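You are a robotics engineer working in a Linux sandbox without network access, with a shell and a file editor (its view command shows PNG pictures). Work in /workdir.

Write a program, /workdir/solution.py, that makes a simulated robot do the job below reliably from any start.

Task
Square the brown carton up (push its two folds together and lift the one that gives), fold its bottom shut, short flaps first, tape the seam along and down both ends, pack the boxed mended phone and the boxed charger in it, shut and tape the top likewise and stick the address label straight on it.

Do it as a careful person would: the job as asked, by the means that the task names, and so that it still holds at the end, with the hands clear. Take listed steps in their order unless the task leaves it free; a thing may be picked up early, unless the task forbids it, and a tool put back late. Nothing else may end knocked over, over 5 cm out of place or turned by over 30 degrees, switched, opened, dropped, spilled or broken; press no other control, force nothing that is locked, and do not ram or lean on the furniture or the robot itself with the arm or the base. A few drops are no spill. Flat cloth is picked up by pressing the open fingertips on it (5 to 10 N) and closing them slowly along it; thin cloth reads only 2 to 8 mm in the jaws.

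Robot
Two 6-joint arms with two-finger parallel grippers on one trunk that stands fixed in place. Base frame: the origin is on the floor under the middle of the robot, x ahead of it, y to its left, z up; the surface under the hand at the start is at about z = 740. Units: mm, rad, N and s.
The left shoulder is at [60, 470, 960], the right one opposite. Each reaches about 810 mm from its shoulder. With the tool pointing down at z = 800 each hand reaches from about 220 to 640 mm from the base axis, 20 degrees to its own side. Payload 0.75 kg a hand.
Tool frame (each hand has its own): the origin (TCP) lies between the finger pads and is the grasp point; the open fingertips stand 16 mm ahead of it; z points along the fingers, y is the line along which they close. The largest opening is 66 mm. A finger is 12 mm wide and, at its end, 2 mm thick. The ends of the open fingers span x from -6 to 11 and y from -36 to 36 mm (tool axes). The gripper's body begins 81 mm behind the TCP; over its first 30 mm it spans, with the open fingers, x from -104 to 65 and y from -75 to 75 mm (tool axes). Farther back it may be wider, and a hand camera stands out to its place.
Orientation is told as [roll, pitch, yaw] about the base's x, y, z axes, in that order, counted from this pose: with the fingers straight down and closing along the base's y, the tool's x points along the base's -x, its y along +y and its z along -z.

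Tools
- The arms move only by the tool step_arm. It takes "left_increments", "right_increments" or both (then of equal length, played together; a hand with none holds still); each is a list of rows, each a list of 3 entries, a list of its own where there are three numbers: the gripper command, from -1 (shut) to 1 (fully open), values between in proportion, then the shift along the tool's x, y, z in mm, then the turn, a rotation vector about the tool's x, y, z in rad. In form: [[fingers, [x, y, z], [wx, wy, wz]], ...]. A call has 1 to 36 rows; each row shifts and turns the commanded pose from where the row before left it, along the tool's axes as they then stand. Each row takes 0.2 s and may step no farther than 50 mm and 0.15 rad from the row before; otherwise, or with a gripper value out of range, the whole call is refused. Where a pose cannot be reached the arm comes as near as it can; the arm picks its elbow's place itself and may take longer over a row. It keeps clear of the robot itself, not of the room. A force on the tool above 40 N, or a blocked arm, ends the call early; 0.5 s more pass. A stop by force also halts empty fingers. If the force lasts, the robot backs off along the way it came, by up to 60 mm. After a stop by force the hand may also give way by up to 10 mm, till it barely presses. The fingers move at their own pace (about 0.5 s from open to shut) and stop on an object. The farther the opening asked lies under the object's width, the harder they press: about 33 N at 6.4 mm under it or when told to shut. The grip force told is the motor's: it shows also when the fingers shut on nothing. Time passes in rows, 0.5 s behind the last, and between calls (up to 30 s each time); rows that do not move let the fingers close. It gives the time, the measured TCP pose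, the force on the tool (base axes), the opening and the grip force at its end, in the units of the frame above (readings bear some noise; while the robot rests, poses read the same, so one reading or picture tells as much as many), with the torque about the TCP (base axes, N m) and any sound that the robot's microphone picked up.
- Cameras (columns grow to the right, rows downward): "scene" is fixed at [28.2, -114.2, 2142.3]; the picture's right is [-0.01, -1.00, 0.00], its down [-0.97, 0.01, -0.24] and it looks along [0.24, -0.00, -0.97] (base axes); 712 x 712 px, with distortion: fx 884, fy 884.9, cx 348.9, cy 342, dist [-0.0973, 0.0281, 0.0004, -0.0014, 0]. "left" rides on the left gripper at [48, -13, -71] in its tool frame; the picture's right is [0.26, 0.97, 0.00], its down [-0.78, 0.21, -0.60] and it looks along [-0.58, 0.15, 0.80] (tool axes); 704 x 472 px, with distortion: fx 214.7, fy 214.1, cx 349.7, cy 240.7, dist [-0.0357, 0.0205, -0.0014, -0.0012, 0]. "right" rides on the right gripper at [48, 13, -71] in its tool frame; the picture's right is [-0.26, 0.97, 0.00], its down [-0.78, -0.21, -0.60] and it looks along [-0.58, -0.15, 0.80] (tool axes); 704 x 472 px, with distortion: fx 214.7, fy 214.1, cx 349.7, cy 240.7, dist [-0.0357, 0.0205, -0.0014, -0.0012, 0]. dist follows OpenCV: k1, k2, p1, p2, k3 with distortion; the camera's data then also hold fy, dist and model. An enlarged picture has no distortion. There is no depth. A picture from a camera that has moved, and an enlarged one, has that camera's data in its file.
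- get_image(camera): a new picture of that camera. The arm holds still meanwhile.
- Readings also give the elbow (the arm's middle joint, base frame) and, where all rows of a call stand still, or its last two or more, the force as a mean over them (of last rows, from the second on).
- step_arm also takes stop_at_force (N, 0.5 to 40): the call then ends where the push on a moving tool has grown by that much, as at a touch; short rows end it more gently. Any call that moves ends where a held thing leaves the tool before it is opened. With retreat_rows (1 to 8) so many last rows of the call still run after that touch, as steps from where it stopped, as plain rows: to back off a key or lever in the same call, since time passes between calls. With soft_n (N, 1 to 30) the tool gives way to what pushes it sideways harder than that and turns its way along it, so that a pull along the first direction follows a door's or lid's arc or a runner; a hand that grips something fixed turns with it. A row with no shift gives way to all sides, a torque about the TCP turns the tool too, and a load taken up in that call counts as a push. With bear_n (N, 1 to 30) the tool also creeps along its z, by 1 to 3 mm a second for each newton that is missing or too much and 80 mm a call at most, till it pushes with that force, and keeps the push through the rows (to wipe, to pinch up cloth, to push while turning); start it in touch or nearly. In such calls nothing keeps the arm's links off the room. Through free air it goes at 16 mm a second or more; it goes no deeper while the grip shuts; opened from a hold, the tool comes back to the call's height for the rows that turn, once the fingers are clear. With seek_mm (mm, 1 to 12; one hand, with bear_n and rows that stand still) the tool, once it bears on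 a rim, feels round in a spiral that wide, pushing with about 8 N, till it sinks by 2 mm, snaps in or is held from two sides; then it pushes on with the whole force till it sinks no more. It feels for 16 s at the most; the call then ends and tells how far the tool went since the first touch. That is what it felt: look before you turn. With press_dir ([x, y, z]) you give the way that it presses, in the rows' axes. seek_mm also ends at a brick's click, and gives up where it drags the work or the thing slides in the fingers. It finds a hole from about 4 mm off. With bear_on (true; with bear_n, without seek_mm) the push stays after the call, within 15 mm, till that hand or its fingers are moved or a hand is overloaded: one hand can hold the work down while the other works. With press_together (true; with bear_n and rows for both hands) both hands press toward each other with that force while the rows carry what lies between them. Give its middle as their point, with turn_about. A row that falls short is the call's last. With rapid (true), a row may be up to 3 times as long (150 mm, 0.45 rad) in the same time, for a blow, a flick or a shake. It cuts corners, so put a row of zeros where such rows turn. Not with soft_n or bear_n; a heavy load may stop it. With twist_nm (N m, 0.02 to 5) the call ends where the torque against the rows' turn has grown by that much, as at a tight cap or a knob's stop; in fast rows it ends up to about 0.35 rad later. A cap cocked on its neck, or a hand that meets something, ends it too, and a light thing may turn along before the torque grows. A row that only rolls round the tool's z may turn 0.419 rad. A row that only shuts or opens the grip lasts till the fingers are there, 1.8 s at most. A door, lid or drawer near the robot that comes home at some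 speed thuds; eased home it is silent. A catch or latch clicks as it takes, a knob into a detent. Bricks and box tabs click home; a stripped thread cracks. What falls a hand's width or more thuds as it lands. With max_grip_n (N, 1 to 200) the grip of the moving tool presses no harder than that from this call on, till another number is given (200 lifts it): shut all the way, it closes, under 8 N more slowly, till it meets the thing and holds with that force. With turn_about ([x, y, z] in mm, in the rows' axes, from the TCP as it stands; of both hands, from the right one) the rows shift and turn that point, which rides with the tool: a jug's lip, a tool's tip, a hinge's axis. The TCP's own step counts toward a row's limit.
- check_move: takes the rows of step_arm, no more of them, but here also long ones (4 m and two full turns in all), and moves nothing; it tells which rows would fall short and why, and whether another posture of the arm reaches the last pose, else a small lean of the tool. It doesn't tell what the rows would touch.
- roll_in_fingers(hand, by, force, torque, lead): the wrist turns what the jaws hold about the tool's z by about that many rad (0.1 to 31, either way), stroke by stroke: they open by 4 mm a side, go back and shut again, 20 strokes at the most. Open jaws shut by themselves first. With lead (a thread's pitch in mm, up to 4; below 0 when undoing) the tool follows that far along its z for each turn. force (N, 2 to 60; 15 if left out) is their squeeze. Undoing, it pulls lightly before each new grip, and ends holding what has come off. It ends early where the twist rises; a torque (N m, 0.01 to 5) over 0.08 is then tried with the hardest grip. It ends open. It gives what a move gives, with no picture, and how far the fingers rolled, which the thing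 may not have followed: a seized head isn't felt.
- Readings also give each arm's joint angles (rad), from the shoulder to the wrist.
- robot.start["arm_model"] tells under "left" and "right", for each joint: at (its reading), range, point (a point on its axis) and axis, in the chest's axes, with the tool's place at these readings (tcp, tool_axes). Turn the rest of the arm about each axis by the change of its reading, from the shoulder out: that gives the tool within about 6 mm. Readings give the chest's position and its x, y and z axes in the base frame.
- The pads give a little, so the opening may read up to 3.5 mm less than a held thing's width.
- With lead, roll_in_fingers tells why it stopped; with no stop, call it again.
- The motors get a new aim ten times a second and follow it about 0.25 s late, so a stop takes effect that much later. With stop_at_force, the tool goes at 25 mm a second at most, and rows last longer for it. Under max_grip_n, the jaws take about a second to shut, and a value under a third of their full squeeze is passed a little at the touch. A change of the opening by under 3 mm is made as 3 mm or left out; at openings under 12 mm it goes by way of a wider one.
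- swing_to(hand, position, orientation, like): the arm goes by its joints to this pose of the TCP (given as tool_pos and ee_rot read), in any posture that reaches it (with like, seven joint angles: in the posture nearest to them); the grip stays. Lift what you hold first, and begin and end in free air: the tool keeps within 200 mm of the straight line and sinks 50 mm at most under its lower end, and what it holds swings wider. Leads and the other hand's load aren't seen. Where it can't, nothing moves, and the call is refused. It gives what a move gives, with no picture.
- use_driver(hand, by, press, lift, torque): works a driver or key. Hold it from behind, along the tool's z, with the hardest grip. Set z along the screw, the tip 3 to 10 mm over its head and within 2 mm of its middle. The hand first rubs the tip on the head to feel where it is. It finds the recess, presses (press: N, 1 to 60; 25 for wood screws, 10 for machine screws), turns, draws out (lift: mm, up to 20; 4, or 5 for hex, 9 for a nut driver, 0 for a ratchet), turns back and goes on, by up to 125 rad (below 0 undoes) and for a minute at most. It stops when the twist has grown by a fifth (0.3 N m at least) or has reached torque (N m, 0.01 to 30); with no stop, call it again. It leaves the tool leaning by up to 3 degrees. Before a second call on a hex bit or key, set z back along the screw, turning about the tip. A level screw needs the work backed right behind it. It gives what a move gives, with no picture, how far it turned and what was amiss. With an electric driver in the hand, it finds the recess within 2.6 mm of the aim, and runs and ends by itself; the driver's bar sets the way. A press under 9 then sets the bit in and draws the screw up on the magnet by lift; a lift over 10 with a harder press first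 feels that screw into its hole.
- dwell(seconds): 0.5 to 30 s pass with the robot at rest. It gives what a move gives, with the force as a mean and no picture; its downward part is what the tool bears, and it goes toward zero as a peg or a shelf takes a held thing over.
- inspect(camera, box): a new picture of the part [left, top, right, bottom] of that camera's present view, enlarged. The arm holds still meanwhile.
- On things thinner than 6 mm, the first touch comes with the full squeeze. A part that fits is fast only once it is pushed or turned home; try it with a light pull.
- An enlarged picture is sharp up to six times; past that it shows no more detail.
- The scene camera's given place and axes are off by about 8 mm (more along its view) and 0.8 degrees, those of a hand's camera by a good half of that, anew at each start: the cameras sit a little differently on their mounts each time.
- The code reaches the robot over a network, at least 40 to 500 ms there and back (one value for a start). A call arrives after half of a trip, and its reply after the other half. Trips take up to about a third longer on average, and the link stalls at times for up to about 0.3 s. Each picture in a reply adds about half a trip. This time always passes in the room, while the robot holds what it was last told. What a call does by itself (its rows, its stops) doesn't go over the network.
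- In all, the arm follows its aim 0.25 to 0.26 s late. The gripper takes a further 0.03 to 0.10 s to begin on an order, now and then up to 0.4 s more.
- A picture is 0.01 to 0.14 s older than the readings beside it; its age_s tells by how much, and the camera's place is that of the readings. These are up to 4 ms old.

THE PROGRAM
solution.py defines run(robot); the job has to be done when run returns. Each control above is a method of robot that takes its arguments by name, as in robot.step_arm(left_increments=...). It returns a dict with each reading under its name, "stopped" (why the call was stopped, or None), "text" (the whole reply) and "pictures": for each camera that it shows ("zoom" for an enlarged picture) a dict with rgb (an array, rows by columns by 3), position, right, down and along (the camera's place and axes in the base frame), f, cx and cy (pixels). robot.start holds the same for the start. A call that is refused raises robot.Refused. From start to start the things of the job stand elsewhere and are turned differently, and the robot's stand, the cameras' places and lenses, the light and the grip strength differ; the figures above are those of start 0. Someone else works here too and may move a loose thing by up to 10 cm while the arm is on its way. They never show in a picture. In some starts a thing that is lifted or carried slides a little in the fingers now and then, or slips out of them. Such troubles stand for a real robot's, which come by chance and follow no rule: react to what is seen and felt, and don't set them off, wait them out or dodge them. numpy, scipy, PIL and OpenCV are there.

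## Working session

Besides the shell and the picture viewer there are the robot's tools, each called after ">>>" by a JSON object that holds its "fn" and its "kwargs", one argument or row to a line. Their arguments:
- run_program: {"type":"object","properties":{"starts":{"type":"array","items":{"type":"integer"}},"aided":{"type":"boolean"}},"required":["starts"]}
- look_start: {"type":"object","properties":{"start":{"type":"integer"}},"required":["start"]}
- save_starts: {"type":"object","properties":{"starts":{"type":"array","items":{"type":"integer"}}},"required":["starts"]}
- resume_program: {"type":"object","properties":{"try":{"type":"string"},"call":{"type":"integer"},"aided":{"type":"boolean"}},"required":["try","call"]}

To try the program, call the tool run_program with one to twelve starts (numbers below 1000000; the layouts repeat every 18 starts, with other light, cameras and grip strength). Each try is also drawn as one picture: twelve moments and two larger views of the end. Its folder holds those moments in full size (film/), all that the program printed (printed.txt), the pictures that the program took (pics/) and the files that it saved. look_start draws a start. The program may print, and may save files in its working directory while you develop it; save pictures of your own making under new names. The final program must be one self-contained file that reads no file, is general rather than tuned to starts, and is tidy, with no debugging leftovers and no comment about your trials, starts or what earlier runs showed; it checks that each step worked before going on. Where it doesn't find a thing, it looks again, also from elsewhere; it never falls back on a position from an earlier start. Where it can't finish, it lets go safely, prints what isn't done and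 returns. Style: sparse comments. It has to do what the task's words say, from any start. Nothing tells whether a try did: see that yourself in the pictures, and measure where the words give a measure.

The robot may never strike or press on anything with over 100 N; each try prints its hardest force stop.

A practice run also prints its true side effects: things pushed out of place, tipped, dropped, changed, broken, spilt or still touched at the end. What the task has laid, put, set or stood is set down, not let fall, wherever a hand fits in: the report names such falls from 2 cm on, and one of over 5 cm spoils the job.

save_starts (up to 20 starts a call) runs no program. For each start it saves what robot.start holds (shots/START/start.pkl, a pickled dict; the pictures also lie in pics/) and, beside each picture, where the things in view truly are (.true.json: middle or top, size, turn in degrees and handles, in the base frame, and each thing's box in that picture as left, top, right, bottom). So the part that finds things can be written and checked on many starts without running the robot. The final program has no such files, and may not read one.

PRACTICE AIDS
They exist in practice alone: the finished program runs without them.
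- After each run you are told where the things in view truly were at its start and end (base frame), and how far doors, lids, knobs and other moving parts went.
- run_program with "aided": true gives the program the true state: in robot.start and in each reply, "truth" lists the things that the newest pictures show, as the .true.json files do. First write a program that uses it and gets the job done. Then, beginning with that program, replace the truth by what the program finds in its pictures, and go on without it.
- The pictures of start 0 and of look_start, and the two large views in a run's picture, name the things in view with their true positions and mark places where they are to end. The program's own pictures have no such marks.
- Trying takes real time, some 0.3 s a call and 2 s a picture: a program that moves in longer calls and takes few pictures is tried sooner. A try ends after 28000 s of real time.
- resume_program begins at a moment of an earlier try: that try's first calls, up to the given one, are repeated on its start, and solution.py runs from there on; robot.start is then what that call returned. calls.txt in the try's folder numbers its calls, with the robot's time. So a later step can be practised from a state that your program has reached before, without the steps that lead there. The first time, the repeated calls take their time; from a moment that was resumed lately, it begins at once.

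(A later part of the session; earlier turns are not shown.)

```bash
cd /workdir && cat src/d_plan.py src/g_job.py
```

```text
# ---------------------------------------------------------------- planning

Layout = namedtuple('Layout', 'flat items gun label boxes front free')
Spots = namedtuple('Spots', 'flat stood bottom taped flipped pack top')
SPLAYED, SHUT, LABEL_ASIDE, LABEL_SKEWS = (-20, -20), (90, 90), 30, (0, -10, -20)
PLAIN_GRASPS = [(0, 12, 0), (180, 12, 0)]
ALL_GRASPS = [(way_round, tilt, roll) for tilt, roll, way_round in product((12, 25, 38), (0, -12, 12), (0, 180))]
PREFERRED = Spots(Lying(365, -120, -90, 2), Standing(380, -110, -90, RIM_ON_FLAPS), Standing(375, -150, 2, RIM_ON_FLAPS),
                  Standing(375, -150, 2, RIM_ON_FLAPS, SHUT, SHUT), Standing(380, -110, 0, RIM_UPRIGHT),
                  Standing(340, 0, -90, RIM_UPRIGHT, longs=SPLAYED), Standing(385, -150, 1, RIM_UPRIGHT))


def shortfall(value, wanted, unit_):
    return (np.maximum(wanted - value, 0) / unit_) ** 2


class Planner:
    """Chooses where on the table each stage is done, so that the hands reach it and keep off things."""

    def __init__(self, rig, layout):
        self.arm, self.layout = rig.arm, layout
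        self.boxes = dict(layout.boxes, platform=PLATFORM, **gun_boxes(layout.gun))
        self.swept, self.room = [], None

    def way(self, side, way, load=None, skip=(), more=(), room=20):
        """The cost of a hand's way: little room in the joints, or little room to things."""
        arm = self.arm[side]
        q = max(arm.along(way), key=lambda q: joint_margin(q).min())
        balls = arm.balls(q, way[0].grip, load).reshape(-1, 4)
        self.swept.append(balls)
        boxes = [box for name, box in self.boxes.items() if name not in skip] + list(more)
        return shortfall(joint_margin(q).min(), 0.25, 0.08) + shortfall(gaps_to(boxes, balls), room, 8).sum()

    def ways(self, pairs):
        return sum(self.way(side, way) for side, way in zip(SIDES, zip(*pairs)))

    def bodies(self, hulls):
        balls = np.vstack([outline(hull) for hull in hulls])
        self.swept.append(balls)
        return shortfall(gaps_to(self.boxes.values(), balls), 20, 6).sum()

    def rests(self, carton, overhang):
        near = outline(carton.hull(), 999)[:, 0].min()
        return self.bodies([carton.hull()]) + shortfall(near, self.layout.front - overhang, 8)

    def choose(self, options, cost):
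        """The cheapest option, with a liking for the early ones, and its cost."""
        mark = len(self.swept)
        best = options[np.argmin([cost(option) + 0.3 * k for k, option in enumerate(options)])]
        del self.swept[mark:]
        return best, cost(best)

    def drag_grasp(self, flat, goal):
        return self.choose([(az, tilt, mount) for tilt, az, mount in product((33, 45), (-70, -50, -90), (1, -1))],
                           lambda grasp: self.ways([drag_poses(flat.towards(goal, t), grasp) for t in (0, 0.5, 1)]))

    def fold_mount(self, flat):
        return self.choose((1, -1), lambda mount: self.ways([fold_poses(flat, *k, mount) for k in [(2, -20, 28, 12)] + RAISING[3::3]]))

    def swivel_mount(self, side, carton, goal, flap):
        return self.choose((1, -1), lambda mount: self.way(side, [swivel_pose(carton, goal, flap, mount, t, 60 * (t in (0, 1)))[0]
                                                                  for t in np.linspace(0, 1, 5)]))

    def label_skew(self, carton):
        label, place = self.layout.label, carton.at(0, LABEL_ASIDE, CARD)
        costs = [self.way('left', [label_pose(label.p, label.R[:, 0], skew, *k, 0) for k in ((-30, 50, 30), (15, 0, 15))], skip=['feeder'])
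                 + self.way('left', [label_pose(place, carton.u, skew, *k, 24, -0.6) for k in ((15, 70), (15, 5), (-30, 30))])
                 + abs(skew) / 40 for skew in LABEL_SKEWS]
        return LABEL_SKEWS[np.argmin(costs)], min(costs)

    def squaring(self, flat):
        slide = [self.layout.flat.towards(flat, t) for t in (0.5, 1)]
        return (self.fold_mount(flat)[1] + self.rests(flat, 35) + self.bodies([k.hull() for k in slide]) / 4
                + self.way('right', [top_pose(flat, 100, 10, 12, 1), top_pose(flat, 100, 10, 12), top_pose(flat, 131, 8)]))

    def standing(self, flat, stood):
        poses, hulls = standing_way(flat._replace(angle=90), stood)
        return self.ways(poses) + self.bodies(hulls[3:-2:2])

    def shorts(self, carton):
        return self.ways([short_poses(carton, *k) for k in ((0, 60, 35), (90,), (170,))]) + self.rests(carton, 10)

    def swivel(self, side, carton, goal, flap):
        hulls = [swivel_pose(carton, goal, flap, 1, t)[1] for t in np.linspace(0, 1, 7)[1:-1]]
        near = min(outline(hull, 999)[:, 0].min() for hull in hulls)
        return self.swivel_mount(side, carton, goal, flap)[1] + self.bodies(hulls) + shortfall(near, self.layout.front - 25, 8)

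    def sealing(self, carton):
        way = [roller_pose(carton, SQUARE_HOLD, *k, yaw=-1) for k in TAPING]
        stretch = max(norm((pose.p - SHOULDER['right'])[:2]) for pose in way)
        return (self.ways([long_poses(carton, *k) for k in ((-20, 55, 45), (90,))]) + self.rests(carton, 0)
                + self.way('left', [hold_pose(carton, 58), hold_pose(carton), hold_pose(carton, aside=True)])
                + self.way('right', way, gun_balls(), skip=('gun', 'roll')) + shortfall(-stretch, -585, 12))

    def flipping(self, taped, flipped):
        poses, hulls = flipping_way(taped, flipped)
        return (self.ways(poses) + self.bodies(hulls[3:-2:2]) + self.rests(flipped._replace(longs=SPLAYED), 10)
                + self.ways([splay_poses(flipped, *k) for k in SPLAYING[::3]]))

    def packing(self, carton):
        way = [item_grasp(Box(carton.at(*k), turn(Z, carton.az + 90), ITEMS['phone'] / 2), *PLAIN_GRASPS[0])[0]
               for k in ((-18, 0, 115), (38, 0, -70))]
        return (self.shorts(carton) + self.way('left', way, skip=ITEMS)
                + sum(self.grasp(name, self.boxes[name], carton.hull())[1] for name in ITEMS if name in self.boxes))

    def labelling(self, carton):
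        return self.sealing(carton) + self.label_skew(carton)[1] + self.way('right', [dab_pose(carton, a, LABEL_ASIDE, 40) for a in (-40, 40)])

    def packed(self, stage):
        """A stage's cost when the items no longer lie on the table."""
        def cost(*spots):
            boxes, self.boxes = self.boxes, {name: box for name, box in self.boxes.items() if name not in ITEMS}
            total, self.boxes = stage(*spots), boxes
            return total
        return cost

    def stages(self):
        """Each stage's cost, with the spots that it depends on."""
        return [(self.squaring, 0), (self.standing, 0, 1), (self.shorts, 1), (lambda a, b: self.swivel('right', a, b, 0), 1, 2),
                (self.sealing, 2), (lambda a, b: a.off(b) / 20, 2, 3), (self.flipping, 3, 4),
                (lambda a, b: self.swivel('left', a._replace(longs=SPLAYED), b.facing(90), 1), 4, 5),
                (self.packing, 5), (self.packed(lambda a, b: self.swivel('left', a.facing(90), b, 1)), 5, 6),
                (self.packed(self.labelling), 6)]

    def improve(self, spots, steps, span):
        spots, known = list(spots), {}

        def cost(k, spot):
            trial = spots[:k] + [spot] + spots[k + 1:]
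            total = (spot.off(PREFERRED[k]) / 100) ** 2 + ((spot.az - PREFERRED[k].az) / 15) ** 2
            for i, (stage, *needs) in enumerate(self.stages()):
                if k in needs:
                    key = (i, *[trial[n] for n in needs])
                    if key not in known:
                        known[key] = stage(*key[1:])
                    total += known[key]
            self.swept.clear()
            return total

        for step, k in product(steps, range(len(spots))):
            spot, offsets = spots[k], np.arange(-span, span + 1) * step
            spot = min([spot._replace(x=spot.x + dx, y=spot.y + dy) for dx in (0, step, -step) for dy in offsets], key=lambda s: cost(k, s))
            spots[k] = min([spot._replace(az=spot.az + d) for d in (0, 2.5, -2.5)], key=lambda s: cost(k, s))
        return Spots(*spots)

    def grasp(self, name, item, hull, options=PLAIN_GRASPS):
        def cost(option):
            pose = item_grasp(item, *option)[0]
            return (self.way('left', [moved(pose, Z * 70), pose], skip=[name], more=[hull], room=10)
                    + 0.5 * (1 + pose.R[:, 0] @ heading(-20)))
        return self.choose(options, cost)

    def parking(self, name, item, carton):
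        """Where an item is out of the work's way; where it lies, if that will do."""
        others = [box for other, box in self.boxes.items() if other != name]
        if gaps_to([item], self.room)[0] > 12 and self.grasp(name, item, carton.hull())[1] < 3:
            return item
        best = np.inf, None
        places = [item._replace(centre=vec(x, y, item.centre[2]), R=turn(Z, az))
                  for x, y, az in product(range(210, 560, 15), range(60, 480, 15), (0, -30, -60, -90, 30, 60))]
        for place in sorted(places, key=lambda place: norm(place.centre - item.centre)):
            cost = norm(place.centre - item.centre) / 100
            if cost > best[0]:
                break
            rim = np.vstack([outline(place._replace(half=half), 15) for half in (place.half + 5, vec(25, 50, 5))])
            if self.layout.free(rim):
                cost += shortfall(gaps_to(others, rim), 15, 6).sum()
                if cost < best[0]:
                    cost += shortfall(gaps_to([place], self.room)[0], 20, 12)
                if cost < best[0]:
                    best = min(best, (cost + self.grasp(name, place, carton.hull())[1], place), key=lambda k: k[0])
        if best[1] is None:
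            raise Failed(f'no room to set the {name} aside')
        return best[1]

    def arrange(self):
        """The carton's spots, and the items' places meanwhile."""
        spots = self.improve(self.improve(PREFERRED, (40, 40), 4), (20, 20, 10), 1)
        for stage, *needs in self.stages()[:9]:
            stage(*[spots[n] for n in needs])
        room = np.vstack(self.swept)
        self.room = room[room[:, 2] - room[:, 3] < TABLE + 80]
        for name in ('phone', 'charger'):
            self.boxes[name] = self.parking(name, self.layout.items[name], spots.pack)
        spots = self.improve(spots, (10, 10, 10), 1)
        return spots, {name: self.boxes.pop(name) for name in ITEMS}


# --------------------------------------------------------------------- job

TRIES = 4


class Job:
    """The steps. Each one looks first and checks last, so that it can be tried again."""

    def __init__(self, robot):
        self.rig = Rig(robot)
        self.left, self.right = self.rig.arm.values()
        self.sight = Sight(self.rig)
        self.gun_home = self.held_gun = self.held_item = self.grasp = None

    def steps(self):
        return [('find the things', self.survey), ('make room', self.make_room), ('square the carton up', self.square_up),
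                ('stand it bottom up', self.stand_up), ('fold the short bottom flaps', self.fold_shorts),
                ('turn it for taping', lambda: self.swivel('right', 0, self.spots.bottom, 90)),
                ('fold the long bottom flaps', self.fold_longs), ('tape the bottom', self.tape),
                ('turn it over', self.turn_over), ('spread the top flaps', self.spread),
                ('turn it for packing', lambda: self.swivel('left', 1, self.spots.pack.facing(90), 90)),
                ('pack the charger', lambda: self.pack('charger', 38, 12, 6)), ('pack the phone', lambda: self.pack('phone', -18, 2, 0)),
                ('fold the short top flaps', self.fold_shorts),
                ('turn it for taping', lambda: self.swivel('left', 1, self.spots.top, -90)),
                ('fold the long top flaps', self.fold_longs), ('tape the top', self.tape), ('stick the label on', self.label)]

    def attempt(self, step):
        for tries_left in range(TRIES)[::-1]:
            try:
                return step()
            except Failed as reason:
                print('Trying again:' if tries_left else 'Giving up:', reason)
                self.withdraw()
                if not tries_left:
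                    raise

    def withdraw(self):
        """Backs off, puts down what is held and parks the arms."""
        for side, arm in self.rig.arm.items():
            if np.allclose(arm.q_aim, PARK[side]):
                continue
            with suppress(Failed):
                if arm.load is not None and arm.gap < 10:
                    self.dropped(side)
                if arm.load is None and arm.gap > 2 and arm.aim.grip == -1:
                    self.rig.fingers(side, min(1.0, (arm.gap + 25) / 33 - 1))
                self.rig.go(side, moved(arm.aim, -arm.aim.R[:, 2] * 30 * (arm.load is None) + Z * 10), moved(arm.aim, Z * 80), step=12)
        for _ in range(2):
            with suppress(Failed):
                if self.held_gun:
                    self.return_gun()
                if self.held_item:
                    self.set_down(self.places[self.held_item[0]])
                return self.rig.park()

    def dropped(self, side):
        self.rig.arm[side].empty()
        if side == 'right':
            self.held_gun = None
        else:
            self.held_item = None

    def note(self, carton):
        self.carton, self.rig.hull = carton, carton.hull()
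        return carton

    def look(self, **expected):
        """The carton as it is seen with both arms out of the way."""
        self.note(self.carton._replace(**expected))
        self.rig.park()
        return self.note(self.sight.carton(self.carton))

    def confirm(self, carton):
        if not self.sight.still_there(carton):
            raise Failed('the carton has been moved')

    def survey(self):
        layout = self.sight.survey()
        self.planner = Planner(self.rig, layout)
        self.spots, self.places = self.planner.arrange()
        self.rig.boxes = self.planner.boxes
        self.rig.boxes.update(layout.items)
        self.note(layout.flat)

    # ------------------------------------------------------------ the items

    def find(self, name):
        self.rig.park()
        self.rig.boxes[name] = self.sight.item(name, self.rig.boxes[name])
        return self.rig.boxes[name]

    def pick(self, name):
        rig, item = self.rig, self.find(name)
        self.grasp = self.planner.grasp(name, item, rig.hull, ALL_GRASPS)[0]
        at, held = item_grasp(item, *self.grasp)
        rig.enter('left', [moved(at, Z * 70), at])
        if not self.sight.item_still_there(name, item):
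            raise Failed(f'the {name} has been moved')
        rig.go('left', at, step=12)
        if abs(rig.fingers('left', -1.0, 25) - 2 * item.half[1]) > 6:
            raise Failed(f'the {name} was not gripped')
        self.hold(name, held)
        rig.go('left', moved(self.left.aim, Z * 30), step=10)
        self.check_grip(name)

    def hold(self, name, held):
        self.held_item = name, held
< truncated lines 298-377 >
...f.rig.enter_both([drag_poses(flat, grasp, 50)] + way)
            self.confirm(flat)
            self.rig.both(drag_poses(flat, grasp, 8), way[0], step=15)
            self.rig.both(*way, step=10)
            self.rig.both(drag_poses(goal, grasp), drag_poses(goal, grasp, 50), step=15)
            self.note(goal)
        if self.look().off(goal) > 25:
            raise Failed('the flat carton would not slide')

    def feel_heights(self, poses):
        """Rests both hands on known levels, and puts the arms' heights right by them."""
        rig = self.rig
        for _ in range(3):
            rig.both([moved(pose, Z * 25) for pose in poses], [moved(pose, Z * 8) for pose in poses])
            rig.both([Pose(pose.p - Z * 5, pose.R, pose.grip, -Z * 3) for pose in poses], step=3)
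            errors = [(pose.p - arm.p + (pose.R - arm.R) @ vec(0, -33 * (pose.grip > 0), TIP))[2]
                      for pose, arm in zip(poses, rig.arm.values())]
            rig.both([moved(pose, Z * 20) for pose in poses])
            for arm, error in zip(rig.arm.values(), errors):
                arm.shift = arm.shift + Z * error
            if max(errors) < 3:
                return
        raise Failed('the table is not where it was expected')

    def raise_walls(self, flat):
        rig, mount = self.rig, self.planner.fold_mount(flat)[0]
        rest = [k for k in RAISING if k[0] > flat.angle + 2]

        def poses(*k):
            return fold_poses(flat, *k, mount)

        left, right = apart = poses(flat.angle, -20, 28, 12)
        rig.enter_both([(moved(left, Z * 70), moved(right, Z * 60)), apart] + [poses(*k) for k in rest[::3]])
        self.confirm(flat)
        if flat.angle < 4:
            self.feel_heights((left, moved(right, Z * 2.4 - flat.u * 185)))
        rig.both((moved(left, Z * 20), moved(right, Z * 20)))
        rig.both(apart, poses(flat.angle, -4, 28, 12), step=6)
        squeeze = np.interp(flat.angle, *np.transpose(RAISING)[:2])
        rig.both(poses(flat.angle, squeeze, 28, 12), step=4)
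        rig.both(*[poses(*k) for k in rest], step=8)
        rig.go('right', *[top_pose(flat, 88, *k, 1.0) for k in ((3, 0), (7, 5), (8, 12))], step=4, twist=0.04)
        rig.go('left', moved(self.left.aim, Z * 10 - flat.u * 10), moved(self.left.aim, Z * 100 - flat.u * 60),
               moved(self.left.aim, Z * 170 - flat.u * 140))
        rig.go('right', top_pose(flat, 100, 10, 12, 1.0), step=6)
        rig.go('right', *[top_pose(flat, 100, 10, 12, grip) for grip in np.linspace(0.8, -0.6, 8)], step=2)
        rig.go('right', top_pose(flat, 100, 10, 0), top_pose(flat, 100, 10), twist=0.05)

    def lean_walls(self, flat, start, end):
        """Bends the walls past square and holds them there, since the folds spring back."""
        rig = self.rig
        rig.go('right', *[top_pose(flat, angle, 8) for angle in np.linspace(start, end, 10)], step=8)
        rig.dwell(25)
        rig.go('right', *[top_pose(flat, angle, 3) for angle in np.linspace(end, 100, 6)], step=8)
        rig.go('right', top_pose(flat, 92, 0), top_pose(flat, 88, -15), step=5)
        rig.go('right', moved(self.right.aim, Z * 60))

    def square_up(self):
        flat = self.look()
        if flat.angle < 80:
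            self.raise_walls(flat)
            self.lean_walls(flat, 100, 131)
        if not 84 < self.look(angle=90).angle < 100:
            raise Failed('the carton is not square')

    def carry(self, carton, way):
        rig = self.rig
        rig.enter_both(way)
        self.confirm(carton)
        rig.both(*way[1:3], step=20)
        rig.both(way[3], step=5)
        rig.both(*way[4:-3], step=15, twist=0.08)
        rig.both(*way[-3:-1], step=5)
        rig.both(way[-1], step=12)

    def stand_up(self):
        tube = self.look()
        if isinstance(tube, Lying):
            self.carry(tube, next(standing_way(tube, self.spots.stood)))
            self.note(self.spots.stood)
        if not isinstance(self.look(), Standing):
            raise Failed('the carton does not stand')

    def fold_shorts(self):
        rig, carton = self.rig, self.look().facing(-90)
        rig.enter_both([short_poses(carton, 0, 60, 35), short_poses(carton, 90), short_poses(carton, 170)])
        self.confirm(carton)
        rig.both(short_poses(carton, 0, 40, 15))
        rig.both(*[short_poses(carton, angle) for angle in np.linspace(0, 175, 17)], step=12)
        rig.dwell(25)
        rig.both(*[short_poses(carton, angle) for angle in np.linspace(175, 70, 8)], short_poses(carton, 30, 120, 20), step=20)
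        if min(self.look(shorts=(93, 93)).shorts) < 84:
            raise Failed('a short flap has sprung back')

    def swivel(self, side, flap, goal, by):
        rig = self.rig
        carton = self.note(self.look().facing(goal.az - by / 2))
        if carton.off(goal) > 15:
            mount = self.planner.swivel_mount(side, carton, goal, flap)[0]

            def pose(t, height, grip=-1.0, along=0):
                return swivel_pose(carton, goal, flap, mount, t, height, grip, along)[0]

            way = [pose(t, 1) for t in np.linspace(0, 1, 8)]
            rig.enter(side, [pose(0, 60, 0.0)] + way)
            self.confirm(carton)
            rig.go(side, pose(0, 0, 0.0))
            if rig.fingers(side, -1.0, 20 if 'phone' in rig.boxes else 200) < 1:
                raise Failed('the flap was not gripped')
            rig.go(side, *way, step=12, twist=0.08)
            if side == 'right':  # the drag skews the untaped walls: go through their play and halfway back
                rig.go(side, pose(1, 1, along=16), step=4)
                rig.go(side, pose(1, 1, along=9), step=2)
            rig.fingers(side, 0.0)
            rig.go(side, moved(rig.arm[side].aim, -rig.arm[side].aim.R[:, 2] * 60))
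            if self.look(x=goal.x, y=goal.y, az=goal.az).off(goal) > 20:
                raise Failed('the carton did not follow the hand')

    def fold_longs(self):
        rig, carton = self.rig, self.look().facing(0)
        start = min(carton.longs)
        rig.enter_both([long_poses(carton, start, 55, 45), long_poses(carton, start), long_poses(carton, 90)])
        self.confirm(carton)
        rig.both(long_poses(carton, start, 46, 15))
        rig.both(*[long_poses(carton, angle) for angle in np.linspace(start, 100, 11)], step=8)
        rig.dwell(20)
        rig.both(*[long_poses(carton, angle) for angle in (80, 60, 40)], long_poses(carton, 30, 90, 40), step=15)
        if min(self.look(longs=(53, 53)).longs) < 40:
            raise Failed('a long flap did not fold')

    def turn_over(self):
        carton, spots = self.note(self.look().facing(0)), self.spots
        if carton.level == RIM_ON_FLAPS:
            if carton.off(spots.taped) > 25:
                self.carry(carton, next(shifting_way(carton, spots.taped)))
                self.note(spots.taped)
                carton = self.look()
            self.carry(carton, next(flipping_way(carton, spots.flipped)))
            self.note(spots.flipped)
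        if self.look().level != RIM_UPRIGHT:
            raise Failed('the carton is not upright')

    def spread(self):
        rig, carton = self.rig, self.look().facing(0)
        way = [splay_poses(carton, *k) for k in SPLAYING]
        rig.enter_both(way)
        self.confirm(carton)
        rig.both(*way[1:3], step=12)
        rig.both(*way[3:7], step=8)
        rig.both(*way[7:], step=12)
        if max(self.look(longs=SPLAYED).longs) > -8:
            raise Failed('a long flap did not stay open')

    # ------------------------------------------------------------- the tape

    def take_gun(self):
        rig = self.rig
        gun = self.sight.gun(rig.boxes['roll'].centre)
        rig.boxes.update(gun_boxes(gun))
        way = lift_way(gun)
        rig.enter('right', [moved(way[0], Z * 80)._replace(grip=1.0)] + way)
        if not self.sight.gun_still_there(gun):
            raise Failed('the tape gun has been moved')
        rig.go('right', moved(way[0], Z * 25), way[0], step=15)
        if abs(rig.fingers('right', -1.0) - 22) > 5:
            raise Failed('the tape gun was not gripped')
        self.gun_home, self.held_gun, self.right.load = self.gun_home or gun, SQUARE_HOLD, gun_balls()
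        rig.go('right', *way[1:7], step=12)
        rig.go('right', *way[7:], step=15)
        self.right.weight = GUN_WEIGHT
        self.measure_gun()

    def measure_gun(self):
        if self.right.gap < 10:
            self.dropped('right')
            raise Failed('the tape gun slipped out')
        held = self.held_gun = self.sight.held_gun(self.held_gun)
        self.right.point, self.right.load = held.p + held.R @ ROLLER, gun_balls(held)

    def return_gun(self):
        rig = self.rig
        rig.park('left')
        rig.boxes.update(gun_boxes(self.gun_home))
        rig.enter('right', lift_way(self.gun_home, self.held_gun)[::-1])
        self.measure_gun()
        way = lift_way(self.gun_home, self.held_gun)[::-1]
        rig.go('right', *way[:4], step=15)
        self.right.weight = 2.5
        rig.go('right', *way[4:], step=12)
        self.measure_gun()
        rig.go('right', lift_way(self.gun_home, self.held_gun)[0], step=5, twist=0.05)
        rig.fingers('right', 1.0)
        self.dropped('right')
        rig.go('right', moved(self.right.aim, Z * 90))

    def roll(self, *keys, push=ZERO, **options):
        self.rig.go('right', *[self.roller_pose(key, push) for key in keys], **options)

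    def roller_pose(self, key, push):
        """Where the forearm would reach its stop, the gun is turned a little off the seam."""
        for yaw in range(9):
            pose = roller_pose(self.carton, self.held_gun, *key, push=push, yaw=yaw)
            if joint_margin(self.right.inverse(pose, self.right.q_aim)) > 0.04:
                break
        return pose

    def tape_wall(self, end, keys):
        """Rolls along an end wall. The gun gives in the fingers, so the hand wrings it until it presses hard enough."""
        press = -self.carton.u * end * 5
        self.roll((end * 134, *keys[0]), step=10)
        self.measure_gun()
        self.roll((end * 134, *keys[0]), (end * 126, *keys[0]), step=5)
        self.rig.hears('rip')
        for wring in -end * np.arange(0, 28, 3):
            self.roll((end * 124, *keys[0], wring), push=press)
            if -end * self.right.torque @ self.carton.v > 0.92:
                break
        self.roll(*[(end * 124, *key, wring) for key in keys[1:]], push=press, step=4)
        if not self.rig.hears('rip'):
            raise Failed('no tape was laid on the end wall')
        return wring

    def tape_seam(self):
        rig, carton, up = self.rig, self.carton, 15.0
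        self.roll((128, -7, 0), (128, 26, 0), (106, 26, 0), step=6, twist=0.07)
        self.measure_gun()
        for along in (106, 106, 82, 58, 34, 34, 10, -14, -38, -62, -86, -106):
            self.roll((along, up, np.interp(along, (-108, -10, 30, 106), (22, 12, 3, 0))), push=-Z * 7.5, step=6)
            up = np.clip(up + 0.8 * self.right.lag()[2], 0, 24)
            if along == 34 and self.left.aim.push[2] > -19:
                rig.go('left', hold_pose(carton, 25), hold_pose(carton, 20, aside=True), hold_pose(carton, 0, 20, True), step=10)
        self.roll((-108, up + 3, 22), (-122, up + 3, 45), (-133, 3, 62), step=5, twist=0.07)

    def cut_tape(self, wring):
        self.rig.hears('snap')
        for tilt in (50, 46, 42, 38, 34, 30):
            self.roll((-124 - 0.4 * max(0, 40 - tilt), -49, tilt, wring), push=self.carton.u * 4)
            if self.rig.hears('snap'):
                break
        self.roll((-128, -49, tilt, wring / 2), (-142, -40, 40, wring / 2), (-150, 40, 40), step=10)
        self.measure_gun()

    def tape(self):
        rig, carton = self.rig, self.note(self.look().facing(0))
        self.take_gun()
        rig.enter('left', [hold_pose(carton, 58), hold_pose(carton), hold_pose(carton, aside=True)])
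        self.confirm(carton)
        rig.go('left', hold_pose(carton, 40), hold_pose(carton, 0, 17), step=8)
        self.note(carton._replace(longs=SHUT))
        rig.enter('right', [roller_pose(carton, self.held_gun, *k) for k in [(148, -25, 0)] + TAPING])
        self.measure_gun()
        self.tape_wall(1, [(-51, 0), (-7, 0)])
        self.tape_seam()
        self.cut_tape(self.tape_wall(-1, [(-16, 63), (-30, 61), (-48, 56)]))
        rig.go('left', hold_pose(carton, 40, aside=True), step=10)
        self.return_gun()
        if not self.sight.taped(self.look()):
            raise Failed('the tape does not cover the seam')

    # ------------------------------------------------------------ the label

    def take_label(self, skew):
        rig = self.rig
        label = self.sight.label(rig.boxes['feeder'])
        rig.boxes['feeder'] = feeder_box(label)

        def pose(*k):
            return label_pose(label.p, label.R[:, 0], skew, *k)

        rig.enter('left', [pose(-30, 50, 30, 0.0), pose(-15, 0, 15), pose(15, 0, 15), pose(-20, 70, 15)])
        if not self.sight.label_still_there(label):
            raise Failed('the label has been moved')
        rig.go('left', pose(-25, 10, 18), pose(-15, 0, 15), step=15)
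        rig.go('left', pose(15, -0.5, 15), step=8)
        rig.fingers('left', -1.0, 20)
        rig.go('left', pose(12, 10, 15), pose(0, 30, 15), step=4)
        rig.go('left', pose(-20, 70, 15), step=8)
        rig.go('left', pose(-20, 120, 15))

    def label(self):
        rig, carton = self.rig, self.note(self.look().facing(0))
        skew = self.planner.label_skew(carton)[0]
        self.take_label(skew)

        def pose(depth, height, grip=None):
            return label_pose(carton.at(0, LABEL_ASIDE, CARD), carton.u, skew, depth, height, 24, grip)

        def dab(along):
            rig.go('right', dab_pose(carton, along, LABEL_ASIDE, 20), dab_pose(carton, along, LABEL_ASIDE, 4))
            rig.go('right', dab_pose(carton, along, LABEL_ASIDE, 0, 8), step=3)

        rig.enter('left', [pose(15, 80), pose(15, 5)])
        self.confirm(carton)
        self.sight.held_label(self.left.aim)
        rig.go('left', pose(15, 45), pose(15, 5), step=6)
        rig.enter('right', [dab_pose(carton, along, LABEL_ASIDE, 50) for along in (40, -40)])
        dab(40)
        rig.go('left', pose(15, 8, -0.6))
        rig.dwell(1)
        rig.go('left', pose(-20, 16), step=5)
        rig.go('left', pose(-60, 70))
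        for along in (0, -40):
            rig.go('right', moved(self.right.aim, Z * 20))
            dab(along)
        rig.go('right', moved(self.right.aim, Z * 60))
        if not self.sight.labelled(self.look()):
            raise Failed('the label is not on straight')


def run(robot):
    job = Job(robot)
    steps = job.steps()
    for k, (_, step) in enumerate(steps):
        try:
            job.attempt(step)
        except Failed:
            print('Not done:', '; '.join(what for what, _ in steps[k:]))
            return
    print('The carton is packed, taped and labelled.')
```

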